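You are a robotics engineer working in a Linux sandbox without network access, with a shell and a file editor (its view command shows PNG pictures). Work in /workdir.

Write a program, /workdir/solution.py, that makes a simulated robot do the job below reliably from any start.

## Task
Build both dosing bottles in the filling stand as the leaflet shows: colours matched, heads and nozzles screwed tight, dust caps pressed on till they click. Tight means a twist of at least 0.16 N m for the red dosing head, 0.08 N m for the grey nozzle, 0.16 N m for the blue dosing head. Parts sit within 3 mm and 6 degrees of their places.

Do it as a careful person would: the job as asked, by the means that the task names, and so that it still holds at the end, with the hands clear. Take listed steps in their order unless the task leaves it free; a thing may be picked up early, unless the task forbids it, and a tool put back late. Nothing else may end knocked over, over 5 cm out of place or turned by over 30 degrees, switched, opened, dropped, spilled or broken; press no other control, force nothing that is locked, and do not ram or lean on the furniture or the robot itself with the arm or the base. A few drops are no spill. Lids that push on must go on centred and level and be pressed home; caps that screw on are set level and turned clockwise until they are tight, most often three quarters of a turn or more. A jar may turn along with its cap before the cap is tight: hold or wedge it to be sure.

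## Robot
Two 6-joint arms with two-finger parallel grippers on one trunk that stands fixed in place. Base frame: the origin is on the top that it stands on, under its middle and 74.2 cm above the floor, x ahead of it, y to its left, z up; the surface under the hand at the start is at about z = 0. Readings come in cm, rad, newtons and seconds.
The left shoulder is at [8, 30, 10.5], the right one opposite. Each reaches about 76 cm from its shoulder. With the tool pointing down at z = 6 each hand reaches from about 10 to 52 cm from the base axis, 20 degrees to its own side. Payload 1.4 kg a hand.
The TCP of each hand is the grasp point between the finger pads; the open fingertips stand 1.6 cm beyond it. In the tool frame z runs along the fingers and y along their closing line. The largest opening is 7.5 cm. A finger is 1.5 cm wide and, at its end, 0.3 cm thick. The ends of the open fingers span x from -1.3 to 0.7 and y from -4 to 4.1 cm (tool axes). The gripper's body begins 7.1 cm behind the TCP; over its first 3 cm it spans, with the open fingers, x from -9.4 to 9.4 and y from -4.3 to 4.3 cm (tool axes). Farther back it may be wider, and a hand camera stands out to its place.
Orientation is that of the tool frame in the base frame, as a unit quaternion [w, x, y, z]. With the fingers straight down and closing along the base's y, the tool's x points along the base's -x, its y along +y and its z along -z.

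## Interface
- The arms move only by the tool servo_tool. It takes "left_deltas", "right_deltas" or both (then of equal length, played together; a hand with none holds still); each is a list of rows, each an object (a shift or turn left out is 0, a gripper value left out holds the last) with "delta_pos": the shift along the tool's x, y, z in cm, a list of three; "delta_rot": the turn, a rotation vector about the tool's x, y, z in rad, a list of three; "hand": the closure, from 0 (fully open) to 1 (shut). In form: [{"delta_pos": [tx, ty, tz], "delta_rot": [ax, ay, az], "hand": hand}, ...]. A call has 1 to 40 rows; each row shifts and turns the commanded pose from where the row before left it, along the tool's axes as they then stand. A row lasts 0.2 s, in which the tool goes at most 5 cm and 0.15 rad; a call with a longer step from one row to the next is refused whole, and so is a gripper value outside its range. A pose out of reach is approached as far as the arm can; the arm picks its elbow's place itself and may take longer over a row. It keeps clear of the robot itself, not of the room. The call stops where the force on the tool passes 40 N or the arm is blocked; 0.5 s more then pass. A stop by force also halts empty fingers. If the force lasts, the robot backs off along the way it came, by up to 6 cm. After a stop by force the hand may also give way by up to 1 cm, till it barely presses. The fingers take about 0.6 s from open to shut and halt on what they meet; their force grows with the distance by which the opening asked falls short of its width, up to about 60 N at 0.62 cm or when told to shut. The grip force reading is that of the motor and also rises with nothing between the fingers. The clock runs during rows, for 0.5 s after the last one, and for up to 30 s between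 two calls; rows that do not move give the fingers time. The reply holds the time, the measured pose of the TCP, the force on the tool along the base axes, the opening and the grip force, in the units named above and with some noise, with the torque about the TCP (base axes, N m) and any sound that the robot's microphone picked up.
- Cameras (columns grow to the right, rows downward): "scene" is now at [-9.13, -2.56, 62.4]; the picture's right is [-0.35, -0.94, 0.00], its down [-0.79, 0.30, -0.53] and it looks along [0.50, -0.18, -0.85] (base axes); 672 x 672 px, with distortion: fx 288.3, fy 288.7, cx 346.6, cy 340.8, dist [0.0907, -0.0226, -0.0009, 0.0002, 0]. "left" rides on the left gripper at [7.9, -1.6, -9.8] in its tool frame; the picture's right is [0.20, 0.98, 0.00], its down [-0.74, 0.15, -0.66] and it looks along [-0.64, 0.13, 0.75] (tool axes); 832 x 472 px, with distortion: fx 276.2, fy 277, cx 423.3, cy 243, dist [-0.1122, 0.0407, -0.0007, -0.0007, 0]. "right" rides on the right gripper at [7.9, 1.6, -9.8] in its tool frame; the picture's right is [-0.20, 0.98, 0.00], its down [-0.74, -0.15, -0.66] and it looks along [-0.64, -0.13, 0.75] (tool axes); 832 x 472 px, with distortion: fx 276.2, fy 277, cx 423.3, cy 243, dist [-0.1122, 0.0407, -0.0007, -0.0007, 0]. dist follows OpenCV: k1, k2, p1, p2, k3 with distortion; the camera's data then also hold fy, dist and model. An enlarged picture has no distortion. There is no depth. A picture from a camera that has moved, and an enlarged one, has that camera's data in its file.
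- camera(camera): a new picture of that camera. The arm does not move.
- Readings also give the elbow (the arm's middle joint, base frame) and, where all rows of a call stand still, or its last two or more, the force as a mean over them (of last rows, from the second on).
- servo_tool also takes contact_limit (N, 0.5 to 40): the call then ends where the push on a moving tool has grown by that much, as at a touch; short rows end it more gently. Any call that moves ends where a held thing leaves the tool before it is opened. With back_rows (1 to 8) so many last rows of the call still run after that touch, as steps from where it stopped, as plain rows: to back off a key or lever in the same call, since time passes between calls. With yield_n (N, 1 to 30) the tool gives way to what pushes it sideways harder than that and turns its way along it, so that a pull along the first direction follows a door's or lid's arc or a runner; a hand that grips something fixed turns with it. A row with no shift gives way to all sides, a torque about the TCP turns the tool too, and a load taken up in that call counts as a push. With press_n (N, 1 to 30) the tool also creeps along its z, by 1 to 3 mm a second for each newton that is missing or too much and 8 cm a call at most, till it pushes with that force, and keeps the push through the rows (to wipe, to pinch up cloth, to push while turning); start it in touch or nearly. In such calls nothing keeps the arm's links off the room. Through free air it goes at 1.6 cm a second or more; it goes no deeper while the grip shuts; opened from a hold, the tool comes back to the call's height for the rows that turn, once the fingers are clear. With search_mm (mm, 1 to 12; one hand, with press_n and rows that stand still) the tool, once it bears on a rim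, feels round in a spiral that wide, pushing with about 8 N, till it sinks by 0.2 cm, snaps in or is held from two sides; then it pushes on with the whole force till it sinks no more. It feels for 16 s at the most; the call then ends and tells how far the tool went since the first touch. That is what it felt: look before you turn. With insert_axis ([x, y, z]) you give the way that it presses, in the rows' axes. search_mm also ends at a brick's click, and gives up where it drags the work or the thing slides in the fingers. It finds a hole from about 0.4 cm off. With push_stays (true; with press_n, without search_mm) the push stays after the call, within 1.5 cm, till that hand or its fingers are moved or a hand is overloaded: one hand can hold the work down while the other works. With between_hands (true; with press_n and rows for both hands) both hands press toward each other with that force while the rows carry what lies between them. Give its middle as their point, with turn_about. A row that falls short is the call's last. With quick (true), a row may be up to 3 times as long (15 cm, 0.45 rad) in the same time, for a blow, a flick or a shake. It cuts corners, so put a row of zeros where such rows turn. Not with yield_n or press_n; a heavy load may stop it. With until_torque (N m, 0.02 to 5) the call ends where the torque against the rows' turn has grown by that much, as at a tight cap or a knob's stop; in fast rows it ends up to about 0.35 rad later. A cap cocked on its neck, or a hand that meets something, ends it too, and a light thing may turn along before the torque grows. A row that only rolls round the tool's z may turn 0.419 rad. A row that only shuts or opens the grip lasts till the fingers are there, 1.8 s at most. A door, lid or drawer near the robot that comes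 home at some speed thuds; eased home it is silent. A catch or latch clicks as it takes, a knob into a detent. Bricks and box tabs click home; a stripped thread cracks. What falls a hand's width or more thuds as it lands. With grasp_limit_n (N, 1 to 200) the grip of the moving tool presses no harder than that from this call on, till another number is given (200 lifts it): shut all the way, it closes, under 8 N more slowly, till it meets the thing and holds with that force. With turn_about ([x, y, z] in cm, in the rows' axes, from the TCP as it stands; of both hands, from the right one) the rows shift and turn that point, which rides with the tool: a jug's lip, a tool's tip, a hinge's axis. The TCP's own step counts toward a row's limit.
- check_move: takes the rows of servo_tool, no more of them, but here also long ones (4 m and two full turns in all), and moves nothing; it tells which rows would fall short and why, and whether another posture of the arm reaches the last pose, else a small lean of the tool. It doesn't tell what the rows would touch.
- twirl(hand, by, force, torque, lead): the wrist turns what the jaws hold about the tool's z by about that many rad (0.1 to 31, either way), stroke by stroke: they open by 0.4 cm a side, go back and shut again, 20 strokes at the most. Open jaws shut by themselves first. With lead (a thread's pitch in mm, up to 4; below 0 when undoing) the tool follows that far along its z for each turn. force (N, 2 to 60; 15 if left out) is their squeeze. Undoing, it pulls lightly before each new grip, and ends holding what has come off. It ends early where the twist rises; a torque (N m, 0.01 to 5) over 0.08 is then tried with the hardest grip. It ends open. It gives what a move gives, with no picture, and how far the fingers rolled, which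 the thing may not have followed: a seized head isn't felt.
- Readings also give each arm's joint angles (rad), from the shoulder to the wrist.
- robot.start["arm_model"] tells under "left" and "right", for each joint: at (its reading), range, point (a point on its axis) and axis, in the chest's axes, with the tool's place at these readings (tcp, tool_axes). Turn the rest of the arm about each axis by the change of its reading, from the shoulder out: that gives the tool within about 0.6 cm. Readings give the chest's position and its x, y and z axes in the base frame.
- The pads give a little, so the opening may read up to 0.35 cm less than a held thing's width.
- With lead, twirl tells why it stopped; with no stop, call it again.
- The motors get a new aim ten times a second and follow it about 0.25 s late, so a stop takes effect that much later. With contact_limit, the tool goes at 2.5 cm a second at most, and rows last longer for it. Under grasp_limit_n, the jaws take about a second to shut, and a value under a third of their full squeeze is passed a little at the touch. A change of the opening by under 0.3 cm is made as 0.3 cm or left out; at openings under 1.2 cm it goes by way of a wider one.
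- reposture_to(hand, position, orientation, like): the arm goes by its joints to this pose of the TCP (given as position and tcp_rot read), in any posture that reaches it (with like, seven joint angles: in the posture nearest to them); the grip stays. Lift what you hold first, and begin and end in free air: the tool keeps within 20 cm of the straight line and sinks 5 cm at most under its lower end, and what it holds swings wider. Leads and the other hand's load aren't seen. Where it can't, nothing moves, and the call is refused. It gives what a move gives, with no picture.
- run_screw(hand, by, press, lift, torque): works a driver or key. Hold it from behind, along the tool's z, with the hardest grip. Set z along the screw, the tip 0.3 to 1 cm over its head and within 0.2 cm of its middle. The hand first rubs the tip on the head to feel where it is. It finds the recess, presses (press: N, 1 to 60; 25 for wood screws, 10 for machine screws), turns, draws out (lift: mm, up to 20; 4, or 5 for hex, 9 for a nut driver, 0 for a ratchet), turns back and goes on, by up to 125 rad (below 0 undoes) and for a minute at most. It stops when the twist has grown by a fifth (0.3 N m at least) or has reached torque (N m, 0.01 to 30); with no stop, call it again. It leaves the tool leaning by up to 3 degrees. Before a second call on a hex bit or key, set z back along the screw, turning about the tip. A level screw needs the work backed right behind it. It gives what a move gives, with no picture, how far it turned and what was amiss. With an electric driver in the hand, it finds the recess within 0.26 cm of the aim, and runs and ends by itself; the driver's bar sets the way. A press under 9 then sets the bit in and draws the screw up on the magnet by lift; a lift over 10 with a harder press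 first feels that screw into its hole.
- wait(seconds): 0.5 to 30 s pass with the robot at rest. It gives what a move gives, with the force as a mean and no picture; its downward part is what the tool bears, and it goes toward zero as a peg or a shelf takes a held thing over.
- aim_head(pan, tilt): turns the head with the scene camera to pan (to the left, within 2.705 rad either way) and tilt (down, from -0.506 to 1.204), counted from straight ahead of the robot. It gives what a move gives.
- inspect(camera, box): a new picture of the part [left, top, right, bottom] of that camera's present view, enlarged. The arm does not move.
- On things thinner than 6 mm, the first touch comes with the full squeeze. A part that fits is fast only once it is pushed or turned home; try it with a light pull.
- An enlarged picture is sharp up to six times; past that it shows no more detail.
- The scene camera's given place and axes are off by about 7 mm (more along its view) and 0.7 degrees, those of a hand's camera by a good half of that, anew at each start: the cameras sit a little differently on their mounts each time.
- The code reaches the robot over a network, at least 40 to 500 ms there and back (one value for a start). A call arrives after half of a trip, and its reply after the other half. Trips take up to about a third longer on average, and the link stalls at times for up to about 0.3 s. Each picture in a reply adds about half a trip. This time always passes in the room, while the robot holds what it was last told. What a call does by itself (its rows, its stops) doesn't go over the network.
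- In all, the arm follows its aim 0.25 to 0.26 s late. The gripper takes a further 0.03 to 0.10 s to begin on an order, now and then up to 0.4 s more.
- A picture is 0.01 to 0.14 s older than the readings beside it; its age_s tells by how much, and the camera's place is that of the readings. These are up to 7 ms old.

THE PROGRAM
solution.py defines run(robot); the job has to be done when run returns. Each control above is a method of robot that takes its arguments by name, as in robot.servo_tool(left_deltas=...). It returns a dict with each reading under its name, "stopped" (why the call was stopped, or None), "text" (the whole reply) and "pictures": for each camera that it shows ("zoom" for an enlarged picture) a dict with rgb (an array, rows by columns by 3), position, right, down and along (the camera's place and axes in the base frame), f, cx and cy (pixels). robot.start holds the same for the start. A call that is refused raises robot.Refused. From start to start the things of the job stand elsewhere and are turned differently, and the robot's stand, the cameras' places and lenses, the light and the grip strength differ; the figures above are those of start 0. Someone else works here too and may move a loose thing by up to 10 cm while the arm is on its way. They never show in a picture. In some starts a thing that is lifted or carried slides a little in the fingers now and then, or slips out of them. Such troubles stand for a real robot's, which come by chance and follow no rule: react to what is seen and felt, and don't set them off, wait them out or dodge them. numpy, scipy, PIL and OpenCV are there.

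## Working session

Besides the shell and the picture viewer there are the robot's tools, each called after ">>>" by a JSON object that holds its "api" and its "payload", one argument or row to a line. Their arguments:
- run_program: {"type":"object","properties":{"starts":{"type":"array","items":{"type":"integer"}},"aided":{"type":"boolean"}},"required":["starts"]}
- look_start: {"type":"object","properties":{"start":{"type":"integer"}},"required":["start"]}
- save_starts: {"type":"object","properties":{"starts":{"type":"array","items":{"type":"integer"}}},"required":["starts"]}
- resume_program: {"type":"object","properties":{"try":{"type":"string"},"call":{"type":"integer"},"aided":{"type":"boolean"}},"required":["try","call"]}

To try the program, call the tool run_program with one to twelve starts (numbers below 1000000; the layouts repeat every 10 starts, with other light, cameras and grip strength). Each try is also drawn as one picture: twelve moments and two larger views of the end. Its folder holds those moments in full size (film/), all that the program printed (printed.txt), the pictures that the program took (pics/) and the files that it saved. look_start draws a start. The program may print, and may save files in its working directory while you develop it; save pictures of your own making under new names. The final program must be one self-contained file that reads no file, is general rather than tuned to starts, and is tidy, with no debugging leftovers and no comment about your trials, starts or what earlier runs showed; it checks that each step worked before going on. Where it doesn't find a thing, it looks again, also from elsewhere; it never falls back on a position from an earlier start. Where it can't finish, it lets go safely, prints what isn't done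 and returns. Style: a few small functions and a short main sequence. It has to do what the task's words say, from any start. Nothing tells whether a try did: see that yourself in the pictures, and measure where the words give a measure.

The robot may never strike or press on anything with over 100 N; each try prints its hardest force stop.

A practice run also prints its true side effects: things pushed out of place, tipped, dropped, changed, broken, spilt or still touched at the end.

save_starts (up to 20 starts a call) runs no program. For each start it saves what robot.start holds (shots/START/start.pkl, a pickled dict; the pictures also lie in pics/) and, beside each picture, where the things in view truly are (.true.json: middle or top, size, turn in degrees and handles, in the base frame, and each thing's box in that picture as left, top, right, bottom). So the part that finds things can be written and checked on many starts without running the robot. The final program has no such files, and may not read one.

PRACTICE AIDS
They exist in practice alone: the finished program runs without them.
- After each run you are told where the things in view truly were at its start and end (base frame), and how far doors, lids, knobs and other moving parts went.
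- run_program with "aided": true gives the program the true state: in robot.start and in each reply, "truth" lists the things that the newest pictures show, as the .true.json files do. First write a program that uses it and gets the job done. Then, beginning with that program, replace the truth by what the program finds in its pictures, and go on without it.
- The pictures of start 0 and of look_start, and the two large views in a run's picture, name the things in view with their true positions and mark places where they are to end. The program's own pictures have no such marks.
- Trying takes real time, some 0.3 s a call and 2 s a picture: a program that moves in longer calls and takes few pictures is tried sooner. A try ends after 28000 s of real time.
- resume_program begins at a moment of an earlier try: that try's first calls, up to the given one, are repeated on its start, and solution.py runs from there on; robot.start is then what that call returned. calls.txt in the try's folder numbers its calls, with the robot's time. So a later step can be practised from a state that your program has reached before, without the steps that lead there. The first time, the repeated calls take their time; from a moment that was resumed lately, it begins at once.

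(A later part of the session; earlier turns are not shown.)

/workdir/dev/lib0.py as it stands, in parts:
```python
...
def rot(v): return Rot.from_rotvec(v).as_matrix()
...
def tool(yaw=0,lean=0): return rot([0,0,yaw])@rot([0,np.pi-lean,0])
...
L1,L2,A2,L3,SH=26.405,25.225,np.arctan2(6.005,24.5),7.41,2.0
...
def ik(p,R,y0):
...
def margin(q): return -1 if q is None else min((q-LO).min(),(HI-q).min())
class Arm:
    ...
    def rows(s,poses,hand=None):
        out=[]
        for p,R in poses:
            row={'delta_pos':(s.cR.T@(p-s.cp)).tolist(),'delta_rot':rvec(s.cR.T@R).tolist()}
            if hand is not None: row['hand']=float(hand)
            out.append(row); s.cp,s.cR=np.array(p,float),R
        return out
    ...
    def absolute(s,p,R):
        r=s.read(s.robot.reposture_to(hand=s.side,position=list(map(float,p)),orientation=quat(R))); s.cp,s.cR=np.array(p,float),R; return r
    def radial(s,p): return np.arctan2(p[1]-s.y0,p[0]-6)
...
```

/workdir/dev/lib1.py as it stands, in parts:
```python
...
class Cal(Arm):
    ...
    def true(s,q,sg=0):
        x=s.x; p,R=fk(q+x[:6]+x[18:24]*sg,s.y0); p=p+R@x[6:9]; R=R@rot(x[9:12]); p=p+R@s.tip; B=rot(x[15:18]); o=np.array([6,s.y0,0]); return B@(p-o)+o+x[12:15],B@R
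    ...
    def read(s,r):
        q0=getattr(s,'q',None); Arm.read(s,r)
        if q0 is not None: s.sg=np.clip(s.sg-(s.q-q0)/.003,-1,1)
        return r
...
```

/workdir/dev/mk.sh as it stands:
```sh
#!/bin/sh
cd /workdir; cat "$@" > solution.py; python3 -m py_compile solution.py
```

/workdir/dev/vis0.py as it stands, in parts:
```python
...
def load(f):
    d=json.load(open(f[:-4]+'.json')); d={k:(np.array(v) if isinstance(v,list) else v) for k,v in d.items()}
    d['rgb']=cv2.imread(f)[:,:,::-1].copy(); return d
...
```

View /workdir/tmp/a.png

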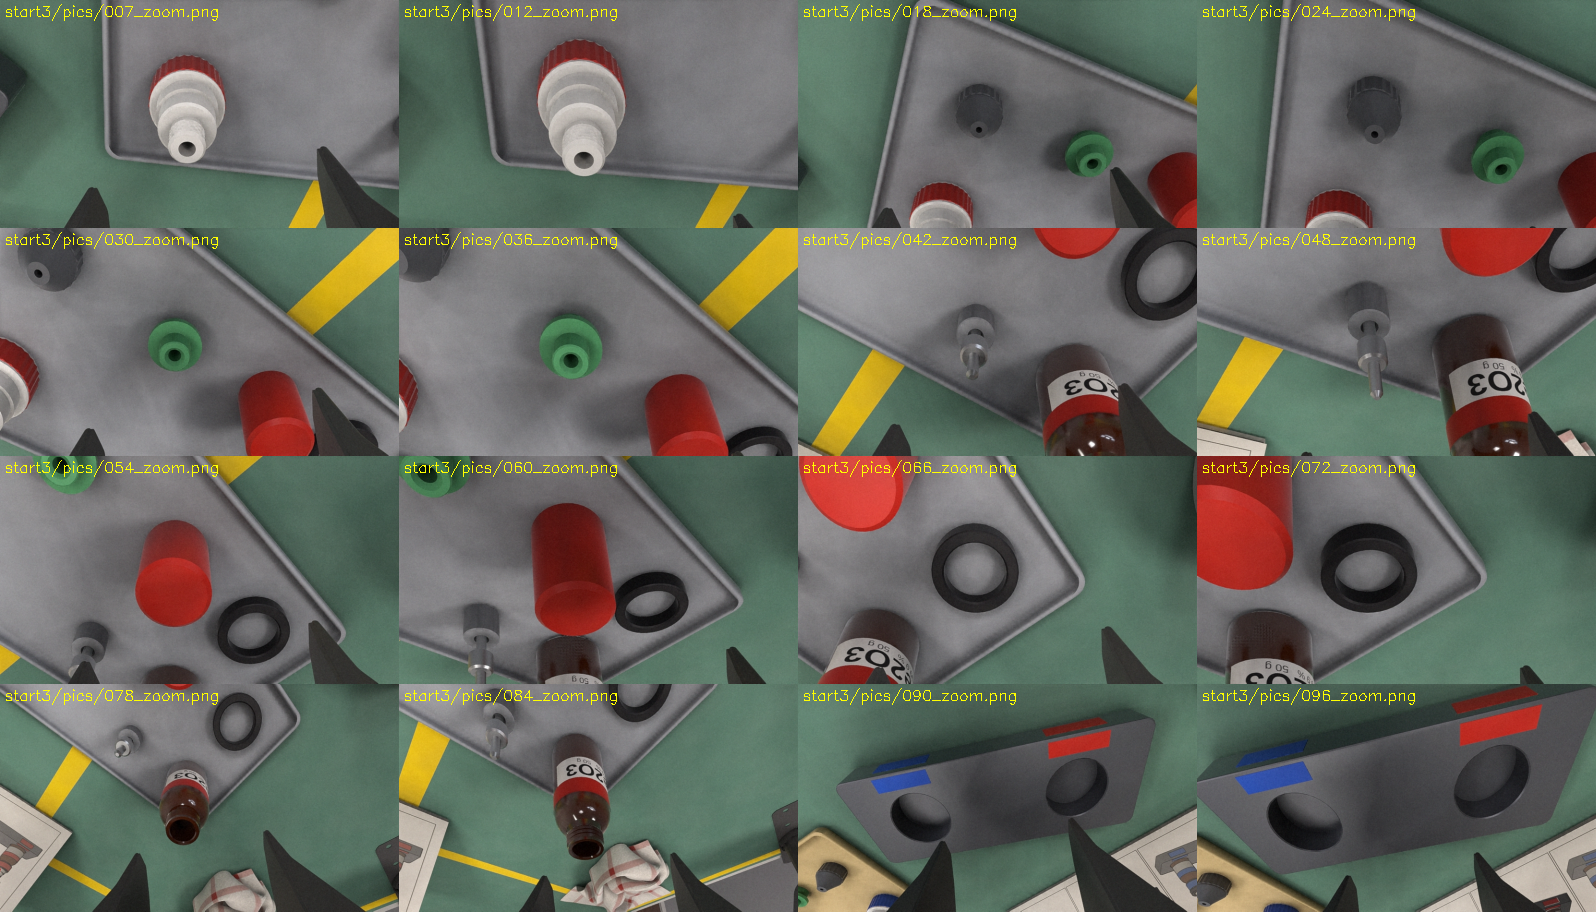

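View /workdir/tmp/b.png

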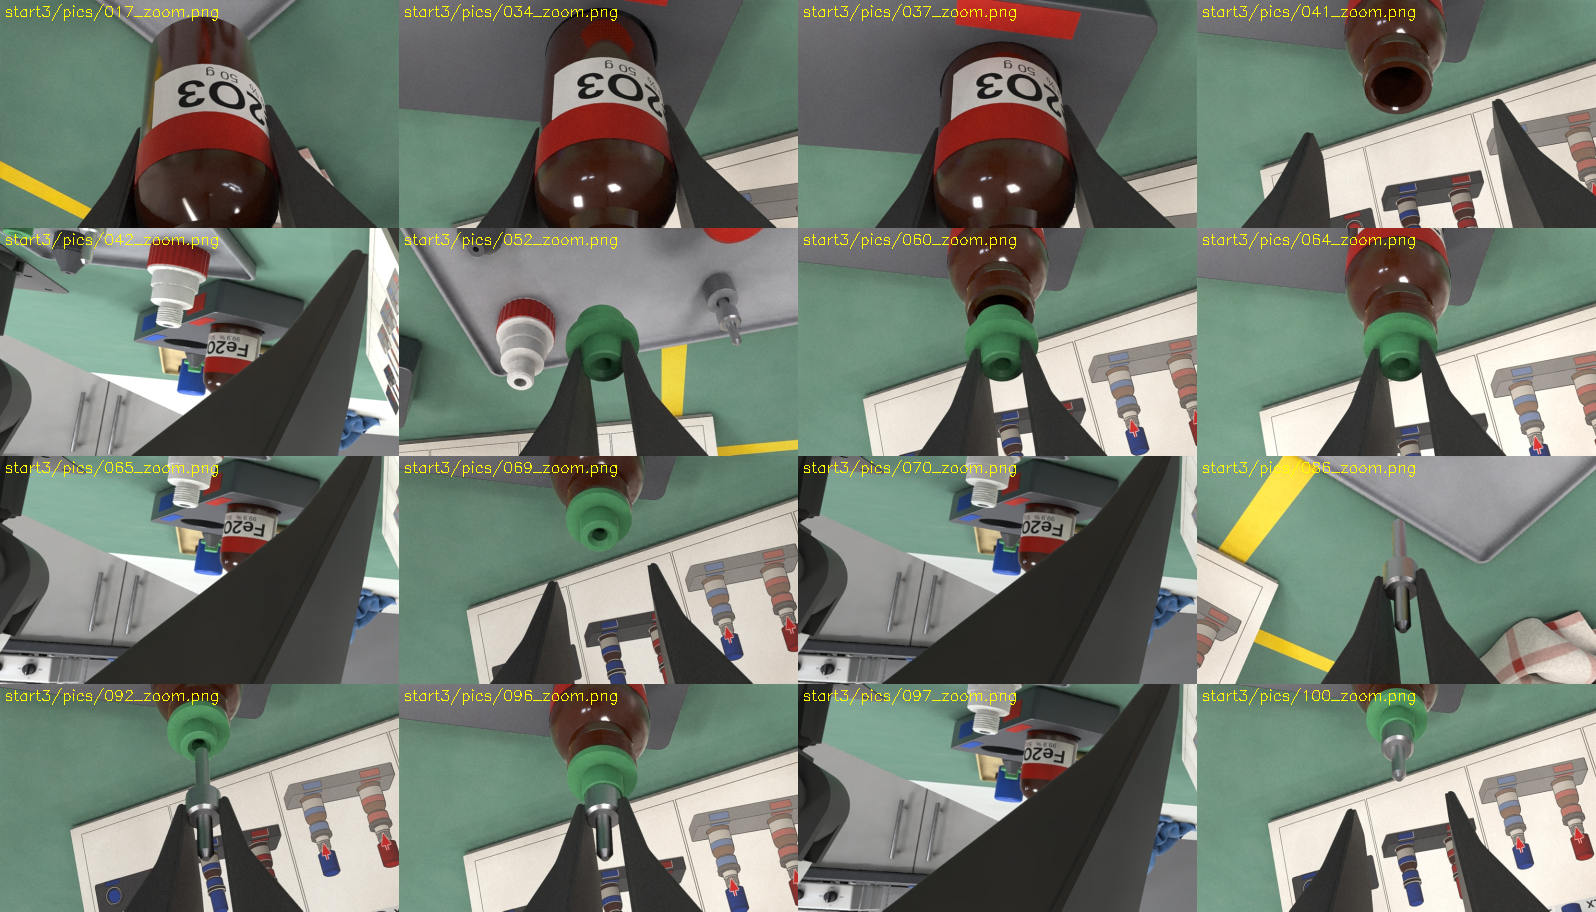

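```bash
cd /workdir; python3 - <<'EOF'
import json,glob
for s in (1,3):
    seen={}
    for f in glob.glob(f'shots/{s}/pics/*.true.json'):
        d=json.load(open(f))
        d=d if isinstance(d,list) else d.get('things',d)
        for t in d: seen[(t['name'],tuple(t.get('centre',t.get('middle',[]))))]={k:v for k,v in t.items() if k not in('name','centre','box')}
    for k,v in sorted(seen.items()): print(s,k,str(v)[:150])
EOF
grep -h "truly" -r runs/005_start1/*.txt | head -3 | cut -c1-1800; ls runs/005_start1
```

```text
1 ('beige head tray', (19.1, -25.2, 1.0)) {'size': [26.0, 14.5, 2.0], 'yaw': -90.0, 'tilt': 0, 'foot_top_z': [0.0, 2.0]}
1 ('blue dosing head', (22.4, -16.3, 3.1)) {'size': [3.6, 3.6, 5.4], 'yaw': 90.0, 'tilt': 0, 'foot_top_z': [0.4, 5.8]}
1 ('blue dust cap', (15.7, -28.2, 2.5)) {'size': [3.2, 3.2, 4.2], 'yaw': 90.0, 'tilt': 0, 'foot_top_z': [0.4, 4.6]}
1 ('cobalt oxide bottle', (22.3, -34.3, 5.0)) {'size': [4.0, 4.0, 9.2], 'yaw': -90.0, 'tilt': 0, 'foot_top_z': [0.4, 9.6]}
1 ('dosing pin', (22.5, -28.3, 3.0)) {'size': [1.2, 1.2, 5.2], 'yaw': -90.0, 'tilt': 0, 'foot_top_z': [0.4, 5.6]}
1 ('dosing pin', (24.3, 32.0, 3.0)) {'size': [1.2, 1.2, 5.2], 'yaw': -87.0, 'tilt': 0, 'foot_top_z': [0.4, 5.6]}
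1 ('filling stand', (17.4, 1.5, 1.4)) {'size': [20.0, 7.2, 2.8], 'yaw': -111.0, 'tilt': 0, 'foot_top_z': [0.0, 2.8]}
1 ('grey head tray', (21.0, 28.8, 1.0)) {'size': [26.0, 14.5, 2.0], 'yaw': -87.0, 'tilt': 0, 'foot_top_z': [0.0, 2.0]}
1 ('grey nozzle', (15.8, -16.2, 1.7)) {'size': [2.3, 2.3, 2.6], 'yaw': 90.0, 'tilt': 0, 'foot_top_z': [0.4, 3.0]}
1 ('grey nozzle', (18.2, 19.7, 1.7)) {'size': [2.3, 2.3, 2.6], 'yaw': 93.0, 'tilt': 0, 'foot_top_z': [0.4, 3.0]}
1 ('hanger collar', (17.1, 37.6, 0.8)) {'size': [4.0, 3.8, 0.8], 'yaw': -87.0, 'tilt': 0, 'foot_top_z': [0.4, 1.3]}
1 ('iron oxide bottle', (23.7, 38.0, 5.0)) {'size': [4.0, 4.0, 9.2], 'yaw': -87.0, 'tilt': 0, 'foot_top_z': [0.4, 9.6]}
1 ('pin guide', (15.7, -22.2, 1.5)) {'size': [2.4, 2.4, 2.2], 'yaw': -90.0, 'tilt': 0, 'foot_top_z': [0.4, 2.6]}
1 ('pin guide', (17.8, 25.6, 1.5)) {'size': [2.4, 2.4, 2.2], 'yaw': -87.0, 'tilt': 0, 'foot_top_z': [0.4, 2.6]}
1 ('red dosing head', (24.7, 20.0, 3.1)) {'size': [3.6, 3.6, 5.4], 'yaw': 93.0, 'tilt': 0, 'foot_top_z': [0.4, 5.8]}
1 ('red dust cap', (17.5, 31.6, 2.5)) {'size': [3.2, 3.2, 4.2], 'yaw': 93.0, 'tilt': 0, 'foot_top_z': [0.4, 4.6]}
3 ('blue dosing head', (23.0, -57.4, 3.1)) {'size': [3.6, 3.6, 5.4], 'yaw': 77.0, 'tilt': 0, 'foot_top_z': [0.4, 5.8]}
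3 ('blue dust cap', (13.9, -67.7, 2.5)) {'size': [3.2, 3.2, 4.2], 'yaw': 77.0, 'tilt': 0, 'foot_top_z': [0.4, 4.6]}
3 ('cobalt oxide bottle', (19.0, -75.0, 5.0)) {'size': [4.0, 4.0, 9.2], 'yaw': -103.0, 'tilt': 0, 'foot_top_z': [0.4, 9.6]}
3 ('dosing bottle leaflet', (44.6, -28.7, 13.3)) {'size': [42.0, 19.3, 26.5], 'yaw': -90.0, 'tilt': 0, 'foot_top_z': [0.0, 26.5]}
3 ('dosing pin', (20.5, -69.2, 3.0)) {'size': [1.2, 1.2, 5.2], 'yaw': -103.0, 'tilt': 0, 'foot_top_z': [0.4, 5.6]}
3 ('dosing pin', (21.8, -8.6, 3.0)) {'size': [1.2, 1.2, 5.2], 'yaw': -84.0, 'tilt': 0, 'foot_top_z': [0.4, 5.6]}
3 ('filling stand', (21.6, -38.4, 1.4)) {'size': [20.0, 7.2, 2.8], 'yaw': -122.0, 'tilt': 0, 'foot_top_z': [0.0, 2.8]}
3 ('grey nozzle', (16.2, -21.2, 1.7)) {'size': [2.3, 2.3, 2.6], 'yaw': 96.0, 'tilt': 0, 'foot_top_z': [0.4, 3.0]}
3 ('grey nozzle', (16.5, -55.9, 1.7)) {'size': [2.3, 2.3, 2.6], 'yaw': 77.0, 'tilt': 0, 'foot_top_z': [0.4, 3.0]}
3 ('hanger collar', (12.6, -73.5, 0.8)) {'size': [4.0, 3.8, 0.8], 'yaw': -103.0, 'tilt': 0, 'foot_top_z': [0.4, 1.3]}
3 ('hanger collar', (14.5, -3.3, 0.8)) {'size': [4.0, 3.8, 0.8], 'yaw': -84.0, 'tilt': 0, 'foot_top_z': [0.4, 1.3]}
3 ('iron oxide bottle', (21.0, -2.6, 5.0)) {'size': [4.0, 4.0, 9.2], 'yaw': -84.0, 'tilt': 0, 'foot_top_z': [0.4, 9.6]}
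3 ('pin guide', (15.2, -61.8, 1.5)) {'size': [2.4, 2.4, 2.2], 'yaw': -103.0, 'tilt': 0, 'foot_top_z': [0.4, 2.6]}
3 ('pin guide', (15.6, -15.2, 1.5)) {'size': [2.4, 2.4, 2.2], 'yaw': -84.0, 'tilt': 0, 'foot_top_z': [0.4, 2.6]}
3 ('red dosing head', (22.8, -20.6, 3.1)) {'size': [3.6, 3.6, 5.4], 'yaw': 96.0, 'tilt': 0, 'foot_top_z': [0.4, 5.8]}
3 ('red dust cap', (15.0, -9.3, 2.5)) {'size': [3.2, 3.2, 4.2], 'yaw': 96.0, 'tilt': 0, 'foot_top_z': [0.4, 4.6]}
calls.txt
film
film.png
pics
printed.txt
solution.py
```

```bash
cd /workdir; cat > dev/e12.py <<'EOF'
def run(robot):
    arms={s:Cal(robot,s) for s in ('left','right')}
    for s,a in arms.items():
        a.absolute(np.array([6,a.y0,17])+rot([0,0,np.sign(a.y0)*1.5])@[22,0,0],tool(np.sign(a.y0)*1.5,.1))
    P={'right':dict(cap=(15.7,-28.2,2.3),collar=(15.7,-34.2,2.2),guide=(15.7,-22.2,3.3),nozzle=(15.8,-16.2,2.2),pin=(22.5,-28.3,4.9),bottle=(22.3,-34.3,5),b14=(19.8,-30,5.8),h14=(19.8,-30,11),g14=(19.8,-30,13),up10=(15.7,-28.2,11),up14=(20,-30,19)),
       'left':dict(cap=(17.5,31.6,2.3),collar=(17.1,37.6,2.2),guide=(17.8,25.6,3.3))}
    rolls=[-1.9,-1.57,-1.3,-1.05,-.8,-.55,-.3,0,.3,.55,.8,1.05,1.3,1.57,1.9]
    for s,a in arms.items():
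        a.absolute(np.array([30,a.y0,15.]),tool(0,.1))
        for name,p in P[s].items():
            p=np.array(p,float); print(s,name,'r %.1f'%np.hypot(p[0]-6,p[1]-a.y0))
            for lean in (-.3,-.15,0,.18):
                o=''
                for roll in rolls:
                    R=tool(a.radial(p)+roll,lean); q=ik(p,R,a.y0)
                    if margin(q)<0: o+='j'; continue
                    keep=a.cp,a.cR; rows=a.rows([(np.array([26,a.y0,p[2]]),R),(p,R)]); a.cp,a.cR=keep
                    r=robot.check_move(**{s+'_deltas':rows}); k=[k for k in r if 'fall short' in k]
                    o+='x' if k else '.'
                    if k and roll==0 and lean==0: print({x:r[x] for x in r if x not in ('pictures','truth','text')})
                print('  %5.2f'%lean,o)
        a.absolute(np.array([6,a.y0,17])+rot([0,0,np.sign(a.y0)*1.5])@[22,0,0],tool(np.sign(a.y0)*1.5,.1))
EOF
dev/mk.sh dev/lib0.py dev/lib1.py dev/e12.py
```

```text
(no output)
```

>>> {"api": "run_program", "payload": {
  "starts": [1]
}}

```text
start 1: the program ran to its end; ended at 136 s after 782 calls; force stops 0; side effects: none; picture: runs/027_start1/film.png
truly, at the start (base frame, cm): filling stand middle [17.4, 1.5, 1.4], turned -111.0 degrees; iron oxide bottle middle [23.7, 38.0, 5.0], turned -87.0 degrees; pin guide middle [17.8, 25.6, 1.5], turned -87.0 degrees; dosing pin middle [24.3, 32.0, 3.0], turned -87.0 degrees; hanger collar middle [17.1, 37.6, 0.8], turned -87.0 degrees; cobalt oxide bottle middle [22.3, -34.3, 5.0], turned -90.0 degrees; pin guide middle [15.7, -22.2, 1.5], turned -90.0 degrees; dosing pin middle [22.5, -28.3, 3.0], turned -90.0 degrees; red dosing head middle [24.7, 20.0, 3.1], turned 93.0 degrees; grey nozzle middle [18.2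, 19.7, 1.7], turned 93.0 degrees; red dust cap middle [17.5, 31.6, 2.5], turned 93.0 degrees; blue dosing head middle [22.4, -16.3, 3.1], turned 90.0 degrees; grey nozzle middle [15.8, -16.2, 1.7], turned 90.0 degrees; blue dust cap middle [15.7, -28.2, 2.5], turned 90.0 degrees; grey head tray middle [21.0, 28.8, 1.0], turned -87.0 degrees; beige head tray middle [19.1, -25.2, 1.0], turned -90.0 degrees
truly, at the end (base frame, cm): filling stand middle [17.4, 1.5, 1.4], turned -111.0 degrees; iron oxide bottle middle [23.7, 38.0, 5.0], turned -87.0 degrees; pin guide middle [17.8, 25.6, 1.5], turned -87.0 degrees; dosing pin middle [24.3, 32.0, 3.0], turned -87.0 degrees; hanger collar middle [17.1, 37.6, 0.8], turned -87.0 degrees; cobalt oxide bottle middle [22.3, -34.3, 5.0], turned -90.0 degrees; pin guide middle [15.7, -22.2, 1.5], turned -90.0 degrees; dosing pin middle [22.5, -28.3, 3.0], turned -90.0 degrees; hanger collar middle [15.7, -34.2, 0.8], turned -90.0 degrees; red dosing head middle [24.7, 20.0, 3.1], turned 93.0 degrees; grey nozzle middle [18.2, 19.7, 1.7], turned 93.0 degrees; red dust cap middle [17.5, 31.6, 2.5], turned 93.0 degrees; blue dosing head middle [22.4, -16.3, 3.1], turned 90.0 degrees; grey nozzle middle [15.8, -16.2, 1.7], turned 90.0 degrees; blue dust cap middle [15.7, -28.2, 2.5], turned 90.0 degrees; towel middle [32.5, 58.2, 1.7], its own corners [[28.6, 50.9, 0.1], [24.9, 60.5, 0.1], [29.6, 72.8, 0.1], [45.9, 55.1, 0.1]], 34% lying open
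x
   0.18 xxxx.xxxx..xxxx
right cap r 9.9
  -0.30 xxx...xxxxx.xxx
  -0.15 xxxx..xxxxxxxxx
{'stopped': None, 'right hand would fall short': "row 2 (row 2: the arm would meet the robot's body; short by 7.1 cm and 0.0 rad; no clear posture reaches the last pose from here; it does with the tool turned by [-0.436, 0.297, 0.0] rad about the base axes)"}
   0.00 xxxx..xxxxxxxxx
   0.18 xxxxxxxxxxxxxxx
right collar r 10.6
  -0.30 xxx....xxxx.xxx
  -0.15 xxxx..xxxxxxxxx
{'stopped': None, 'right hand would fall short': "row 2 (row 2: the arm would meet the robot's body; short by 4.5 cm and 0.0 rad; no clear posture reaches the last pose from here; it does with the tool turned by [-0.192, 0.489, 0.0] rad about the base axes)"}
   0.00 xxxx..xxxxxxxxx
   0.18 xxxxxxxxxxxxxxx
right guide r 12.4
  -0.30 xx......xx..xxx
  -0.15 xx....xxxx..xxx
{'stopped': None, 'right hand would fall short': "row 2 (row 2: the arm would meet the robot's body; short by 7.2 cm and 0.0 rad; no clear posture reaches the last pose from here; it does with the tool turned by [-0.262, 0.035, 0.0] rad about the base axes)"}
   0.00 xxx...xxxx..xxx
   0.18 xxxx.xxxxx.xxxx
right nozzle r 16.9
  -0.30 .............xx
  -0.15 .............xx
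{'stopped': None, 'right hand would fall short': "row 2 (row 2: the arm would meet the robot's body; short by 6.7 cm and 0.0 rad; another posture of the arm reaches the last pose)"}
   0.00 ......xx.....xx
   0.18 ....xxxxx...xxx
right pin r 16.6
  -0.30 ...............
  -0.15 ...............
   0.00 ...............
   0.18 .......xx......
right bottle r 16.9
  -0.30 ...............
  -0.15 ...............
   0.00 ...............
   0.18 .......xx......
right b14 r 13.8
  -0.30 ...............
  -0.15 ...............
{'stopped': None, 'right hand would fall short': "row 2 (row 2: the arm would meet the robot's body; short by 1.2 cm and 0.0 rad; no clear posture reaches the last pose from here; it does with the tool turned by [-0.262, 0.0, 0.0] rad about the base axes)"}
   0.00 .......xx......
   0.18 .......xxx.....
right h14 r 13.8
  -0.30 ...............
  -0.15 ...............
   0.00 ...............
   0.18 ...............
right g14 r 13.8
  -0.30 ......jjj......
  -0.15 ...............
   0.00 ...............
   0.18 j.............j
right up10 r 9.9
  -0.30 xxxxx.....xxxxx
  -0.15 xxxx.......xxxx
   0.00 xxxx.......xxxx
   0.18 jxxx...xx..xxxj
right up14 r 14.0
  -0.30 jjjjjjjjjjjjjjj
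  -0.15 jjjjjjjjjjjjjjj
   0.00 jjjjjjjjjjjjjjj
   0.18 jjjjjj...jjjjjj
```

```bash
cd /workdir; d=$(ls -d runs/* | tail -1); cut -c1-420 $d/printed.txt
```

```text
left cap r 11.6
  -0.30 xx..xxxx.....xx
  -0.15 xxx.xxxx....xxx
{'stopped': None, 'left hand would fall short': "row 2 (row 2: the arm would meet the robot's body; short by 4.2 cm and 0.0 rad; no clear posture reaches the last pose from here; it does with the tool turned by [-0.07, 0.524, 0.0] rad about the base axes)"}
   0.00 xxx.xxxxx..xxxx
   0.18 xxxxxxxxx..xxxx
left collar r 13.5
  -0.30 .............xx
  -0.15 .....xxx.....xx
{'stopped': None, 'left hand would fall short': "row 2 (row 2: the arm would meet the robot's body; short by 2.9 cm and 0.0 rad; no clear posture reaches the last pose from here; it does with the tool turned by [-0.14, 0.209, 0.0] rad about the base axes)"}
   0.00 x...xxxx.....xx
   0.18 x...xxxxx....xx
left guide r 12.6
  -0.30 xx....x.......x
  -0.15 xx...xxx.....xx
{'stopped': None, 'left hand would fall short': "row 2 (row 2: the arm would meet the robot's body; short by 5.0 cm and 0.0 rad; no clear posture reaches the last pose from here; it does with the tool turned by [0.244, 0.105, 0.0] rad about the base axes)"}
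   0.00 xxx..xxx....xxx
   0.18 xxxx.xxxx..xxxx
right cap r 9.9
  -0.30 xxx...xxxxx.xxx
  -0.15 xxxx..xxxxxxxxx
{'stopped': None, 'right hand would fall short': "row 2 (row 2: the arm would meet the robot's body; short by 7.1 cm and 0.0 rad; no clear posture reaches the last pose from here; it does with the tool turned by [-0.436, 0.297, 0.0] rad about the base axes)"}
   0.00 xxxx..xxxxxxxxx
   0.18 xxxxxxxxxxxxxxx
right collar r 10.6
  -0.30 xxx....xxxx.xxx
  -0.15 xxxx..xxxxxxxxx
{'stopped': None, 'right hand would fall short': "row 2 (row 2: the arm would meet the robot's body; short by 4.5 cm and 0.0 rad; no clear posture reaches the last pose from here; it does with the tool turned by [-0.192, 0.489, 0.0] rad about the base axes)"}
   0.00 xxxx..xxxxxxxxx
   0.18 xxxxxxxxxxxxxxx
right guide r 12.4
  -0.30 xx......xx..xxx
  -0.15 xx....xxxx..xxx
{'stopped': None, 'right hand would fall short': "row 2 (row 2: the arm would meet the robot's body; short by 7.2 cm and 0.0 rad; no clear posture reaches the last pose from here; it does with the tool turned by [-0.262, 0.035, 0.0] rad about the base axes)"}
   0.00 xxx...xxxx..xxx
   0.18 xxxx.xxxxx.xxxx
right nozzle r 16.9
  -0.30 .............xx
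  -0.15 .............xx
{'stopped': None, 'right hand would fall short': "row 2 (row 2: the arm would meet the robot's body; short by 6.7 cm and 0.0 rad; another posture of the arm reaches the last pose)"}
   0.00 ......xx.....xx
   0.18 ....xxxxx...xxx
right pin r 16.6
  -0.30 ...............
  -0.15 ...............
   0.00 ...............
   0.18 .......xx......
right bottle r 16.9
  -0.30 ...............
  -0.15 ...............
   0.00 ...............
   0.18 .......xx......
right b14 r 13.8
  -0.30 ...............
  -0.15 ...............
{'stopped': None, 'right hand would fall short': "row 2 (row 2: the arm would meet the robot's body; short by 1.2 cm and 0.0 rad; no clear posture reaches the last pose from here; it does with the tool turned by [-0.262, 0.0, 0.0] rad about the base axes)"}
   0.00 .......xx......
   0.18 .......xxx.....
right h14 r 13.8
  -0.30 ...............
  -0.15 ...............
   0.00 ...............
   0.18 ...............
right g14 r 13.8
  -0.30 ......jjj......
  -0.15 ...............
   0.00 ...............
   0.18 j.............j
right up10 r 9.9
  -0.30 xxxxx.....xxxxx
  -0.15 xxxx.......xxxx
   0.00 xxxx.......xxxx
   0.18 jxxx...xx..xxxj
right up14 r 14.0
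  -0.30 jjjjjjjjjjjjjjj
  -0.15 jjjjjjjjjjjjjjj
   0.00 jjjjjjjjjjjjjjj
   0.18 jjjjjj...jjjjjj
```

```bash
cd /workdir
python3 - <<'EOF'
import pickle,numpy as np
np.set_printoptions(precision=3,suppress=True,linewidth=200)
exec(open('dev/ba.py').read())
G,objs,cams=pickle.load(open('tmp/ba4.pkl','rb'))
for k,v in G.items(): print(k,np.round(np.array(v),3).tolist())
d=load('runs/016_start3/pics/092_zoom.png'); print({k:v for k,v in d.items() if k!='rgb'},d['rgb'].shape)
a=cv2.imread('runs/016_start3/pics/086_zoom.png')[40:440,300:560]; b=cv2.imread('runs/016_start3/pics/092_zoom.png')[0:400,300:560]; c=cv2.imread('runs/004_start3/pics/048_zoom.png')[50:450,240:500];e=cv2.imread('runs/004_start3/pics/042_zoom.png')[50:450,240:500]
cv2.imwrite('tmp/a.png',cv2.resize(np.hstack([a,b,c,e]),None,fx=1.6,fy=1.6,interpolation=cv2.INTER_CUBIC))
EOF
df -h . | tail -1
```

```text
bottle [[0.0, 0.0, 0.0], [1.85, 0.0, 0.0], [1.923, 0.061, 1.0], [1.924, 4.672, 1.0], [1.924, 5.955, 1.0], [1.924, 6.283, 0.0], [1.685, 6.911, 0.0], [1.145, 7.614, 0.0], [1.145, 9.101, 1.0], [0.841, 9.101, 1.0], [0.841, 7.0, 0.0], [0.0, 7.0, 0.0]]
guide [[0.261, 0.0, 0.0], [0.814, 0.0, 1.0], [0.814, 0.934, 0.0], [1.214, 0.934, 1.0], [1.214, 1.226, 1.0], [0.675, 1.226, 1.0], [0.675, 2.039, 1.0], [0.261, 2.038, 1.0]]
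pin [[0.0, 0.0, 0.0], [0.22, 0.2, 0.0], [0.22, 2.7, 0.0], [0.5, 2.7, 1.0], [0.5, 3.6, 1.0], [0.22, 3.6, 0.0], [0.22, 5.0, 0.0], [0.0, 5.2, 0.0]]
head [[1.3, 0.0, 0.0], [1.759, 0.0, 1.0], [1.759, 1.69, 1.0], [1.382, 1.69, 1.0], [1.382, 2.734, 1.0], [1.261, 2.734, 0.0], [1.261, 3.787, 1.0], [0.704, 3.787, 0.0], [0.704, 5.271, 1.0], [0.289, 5.272, 1.0], [0.289, 2.0, 0.0], [1.3, 2.0, 0.0]]
collar [[1.432, 0.0, 1.0], [1.984, -0.0, 1.0], [1.984, 0.698, 1.0], [1.432, 0.698, 1.0]]
nozzle [[0.8, 0.0, 0.0], [1.116, 0.0, 1.0], [1.116, 1.026, 1.0], [0.395, 2.467, 1.0], [0.123, 2.467, 1.0], [0.123, 1.2, 0.0], [0.8, 1.2, 0.0]]
cap [[1.4, -0.0, 0.0], [1.575, -0.0, 1.0], [1.575, 3.942, 1.0], [1.388, 4.161, 1.0], [0.0, 4.161, 0.0], [0.0, 4.0, 0.0], [1.4, 4.0, 0.0]]
stand [9.934, 3.563, 5.578, 2.056, 0.855, 1.803, -2.45, -3.353, 0.737, 2.214]
{'position': array([ 15.94, -30.4 ,  24.29]), 'right': array([0.35 , 0.937, 0.   ]), 'down': array([ 0.614, -0.229,  0.756]), 'along': array([ 0.708, -0.264, -0.655]), 'f': 848.6, 'cx': 426.3, 'cy': 361.8, 'age_s': 0.044} (474, 832, 3)
/dev/vda        252G  1.8G   80G   3% /
```

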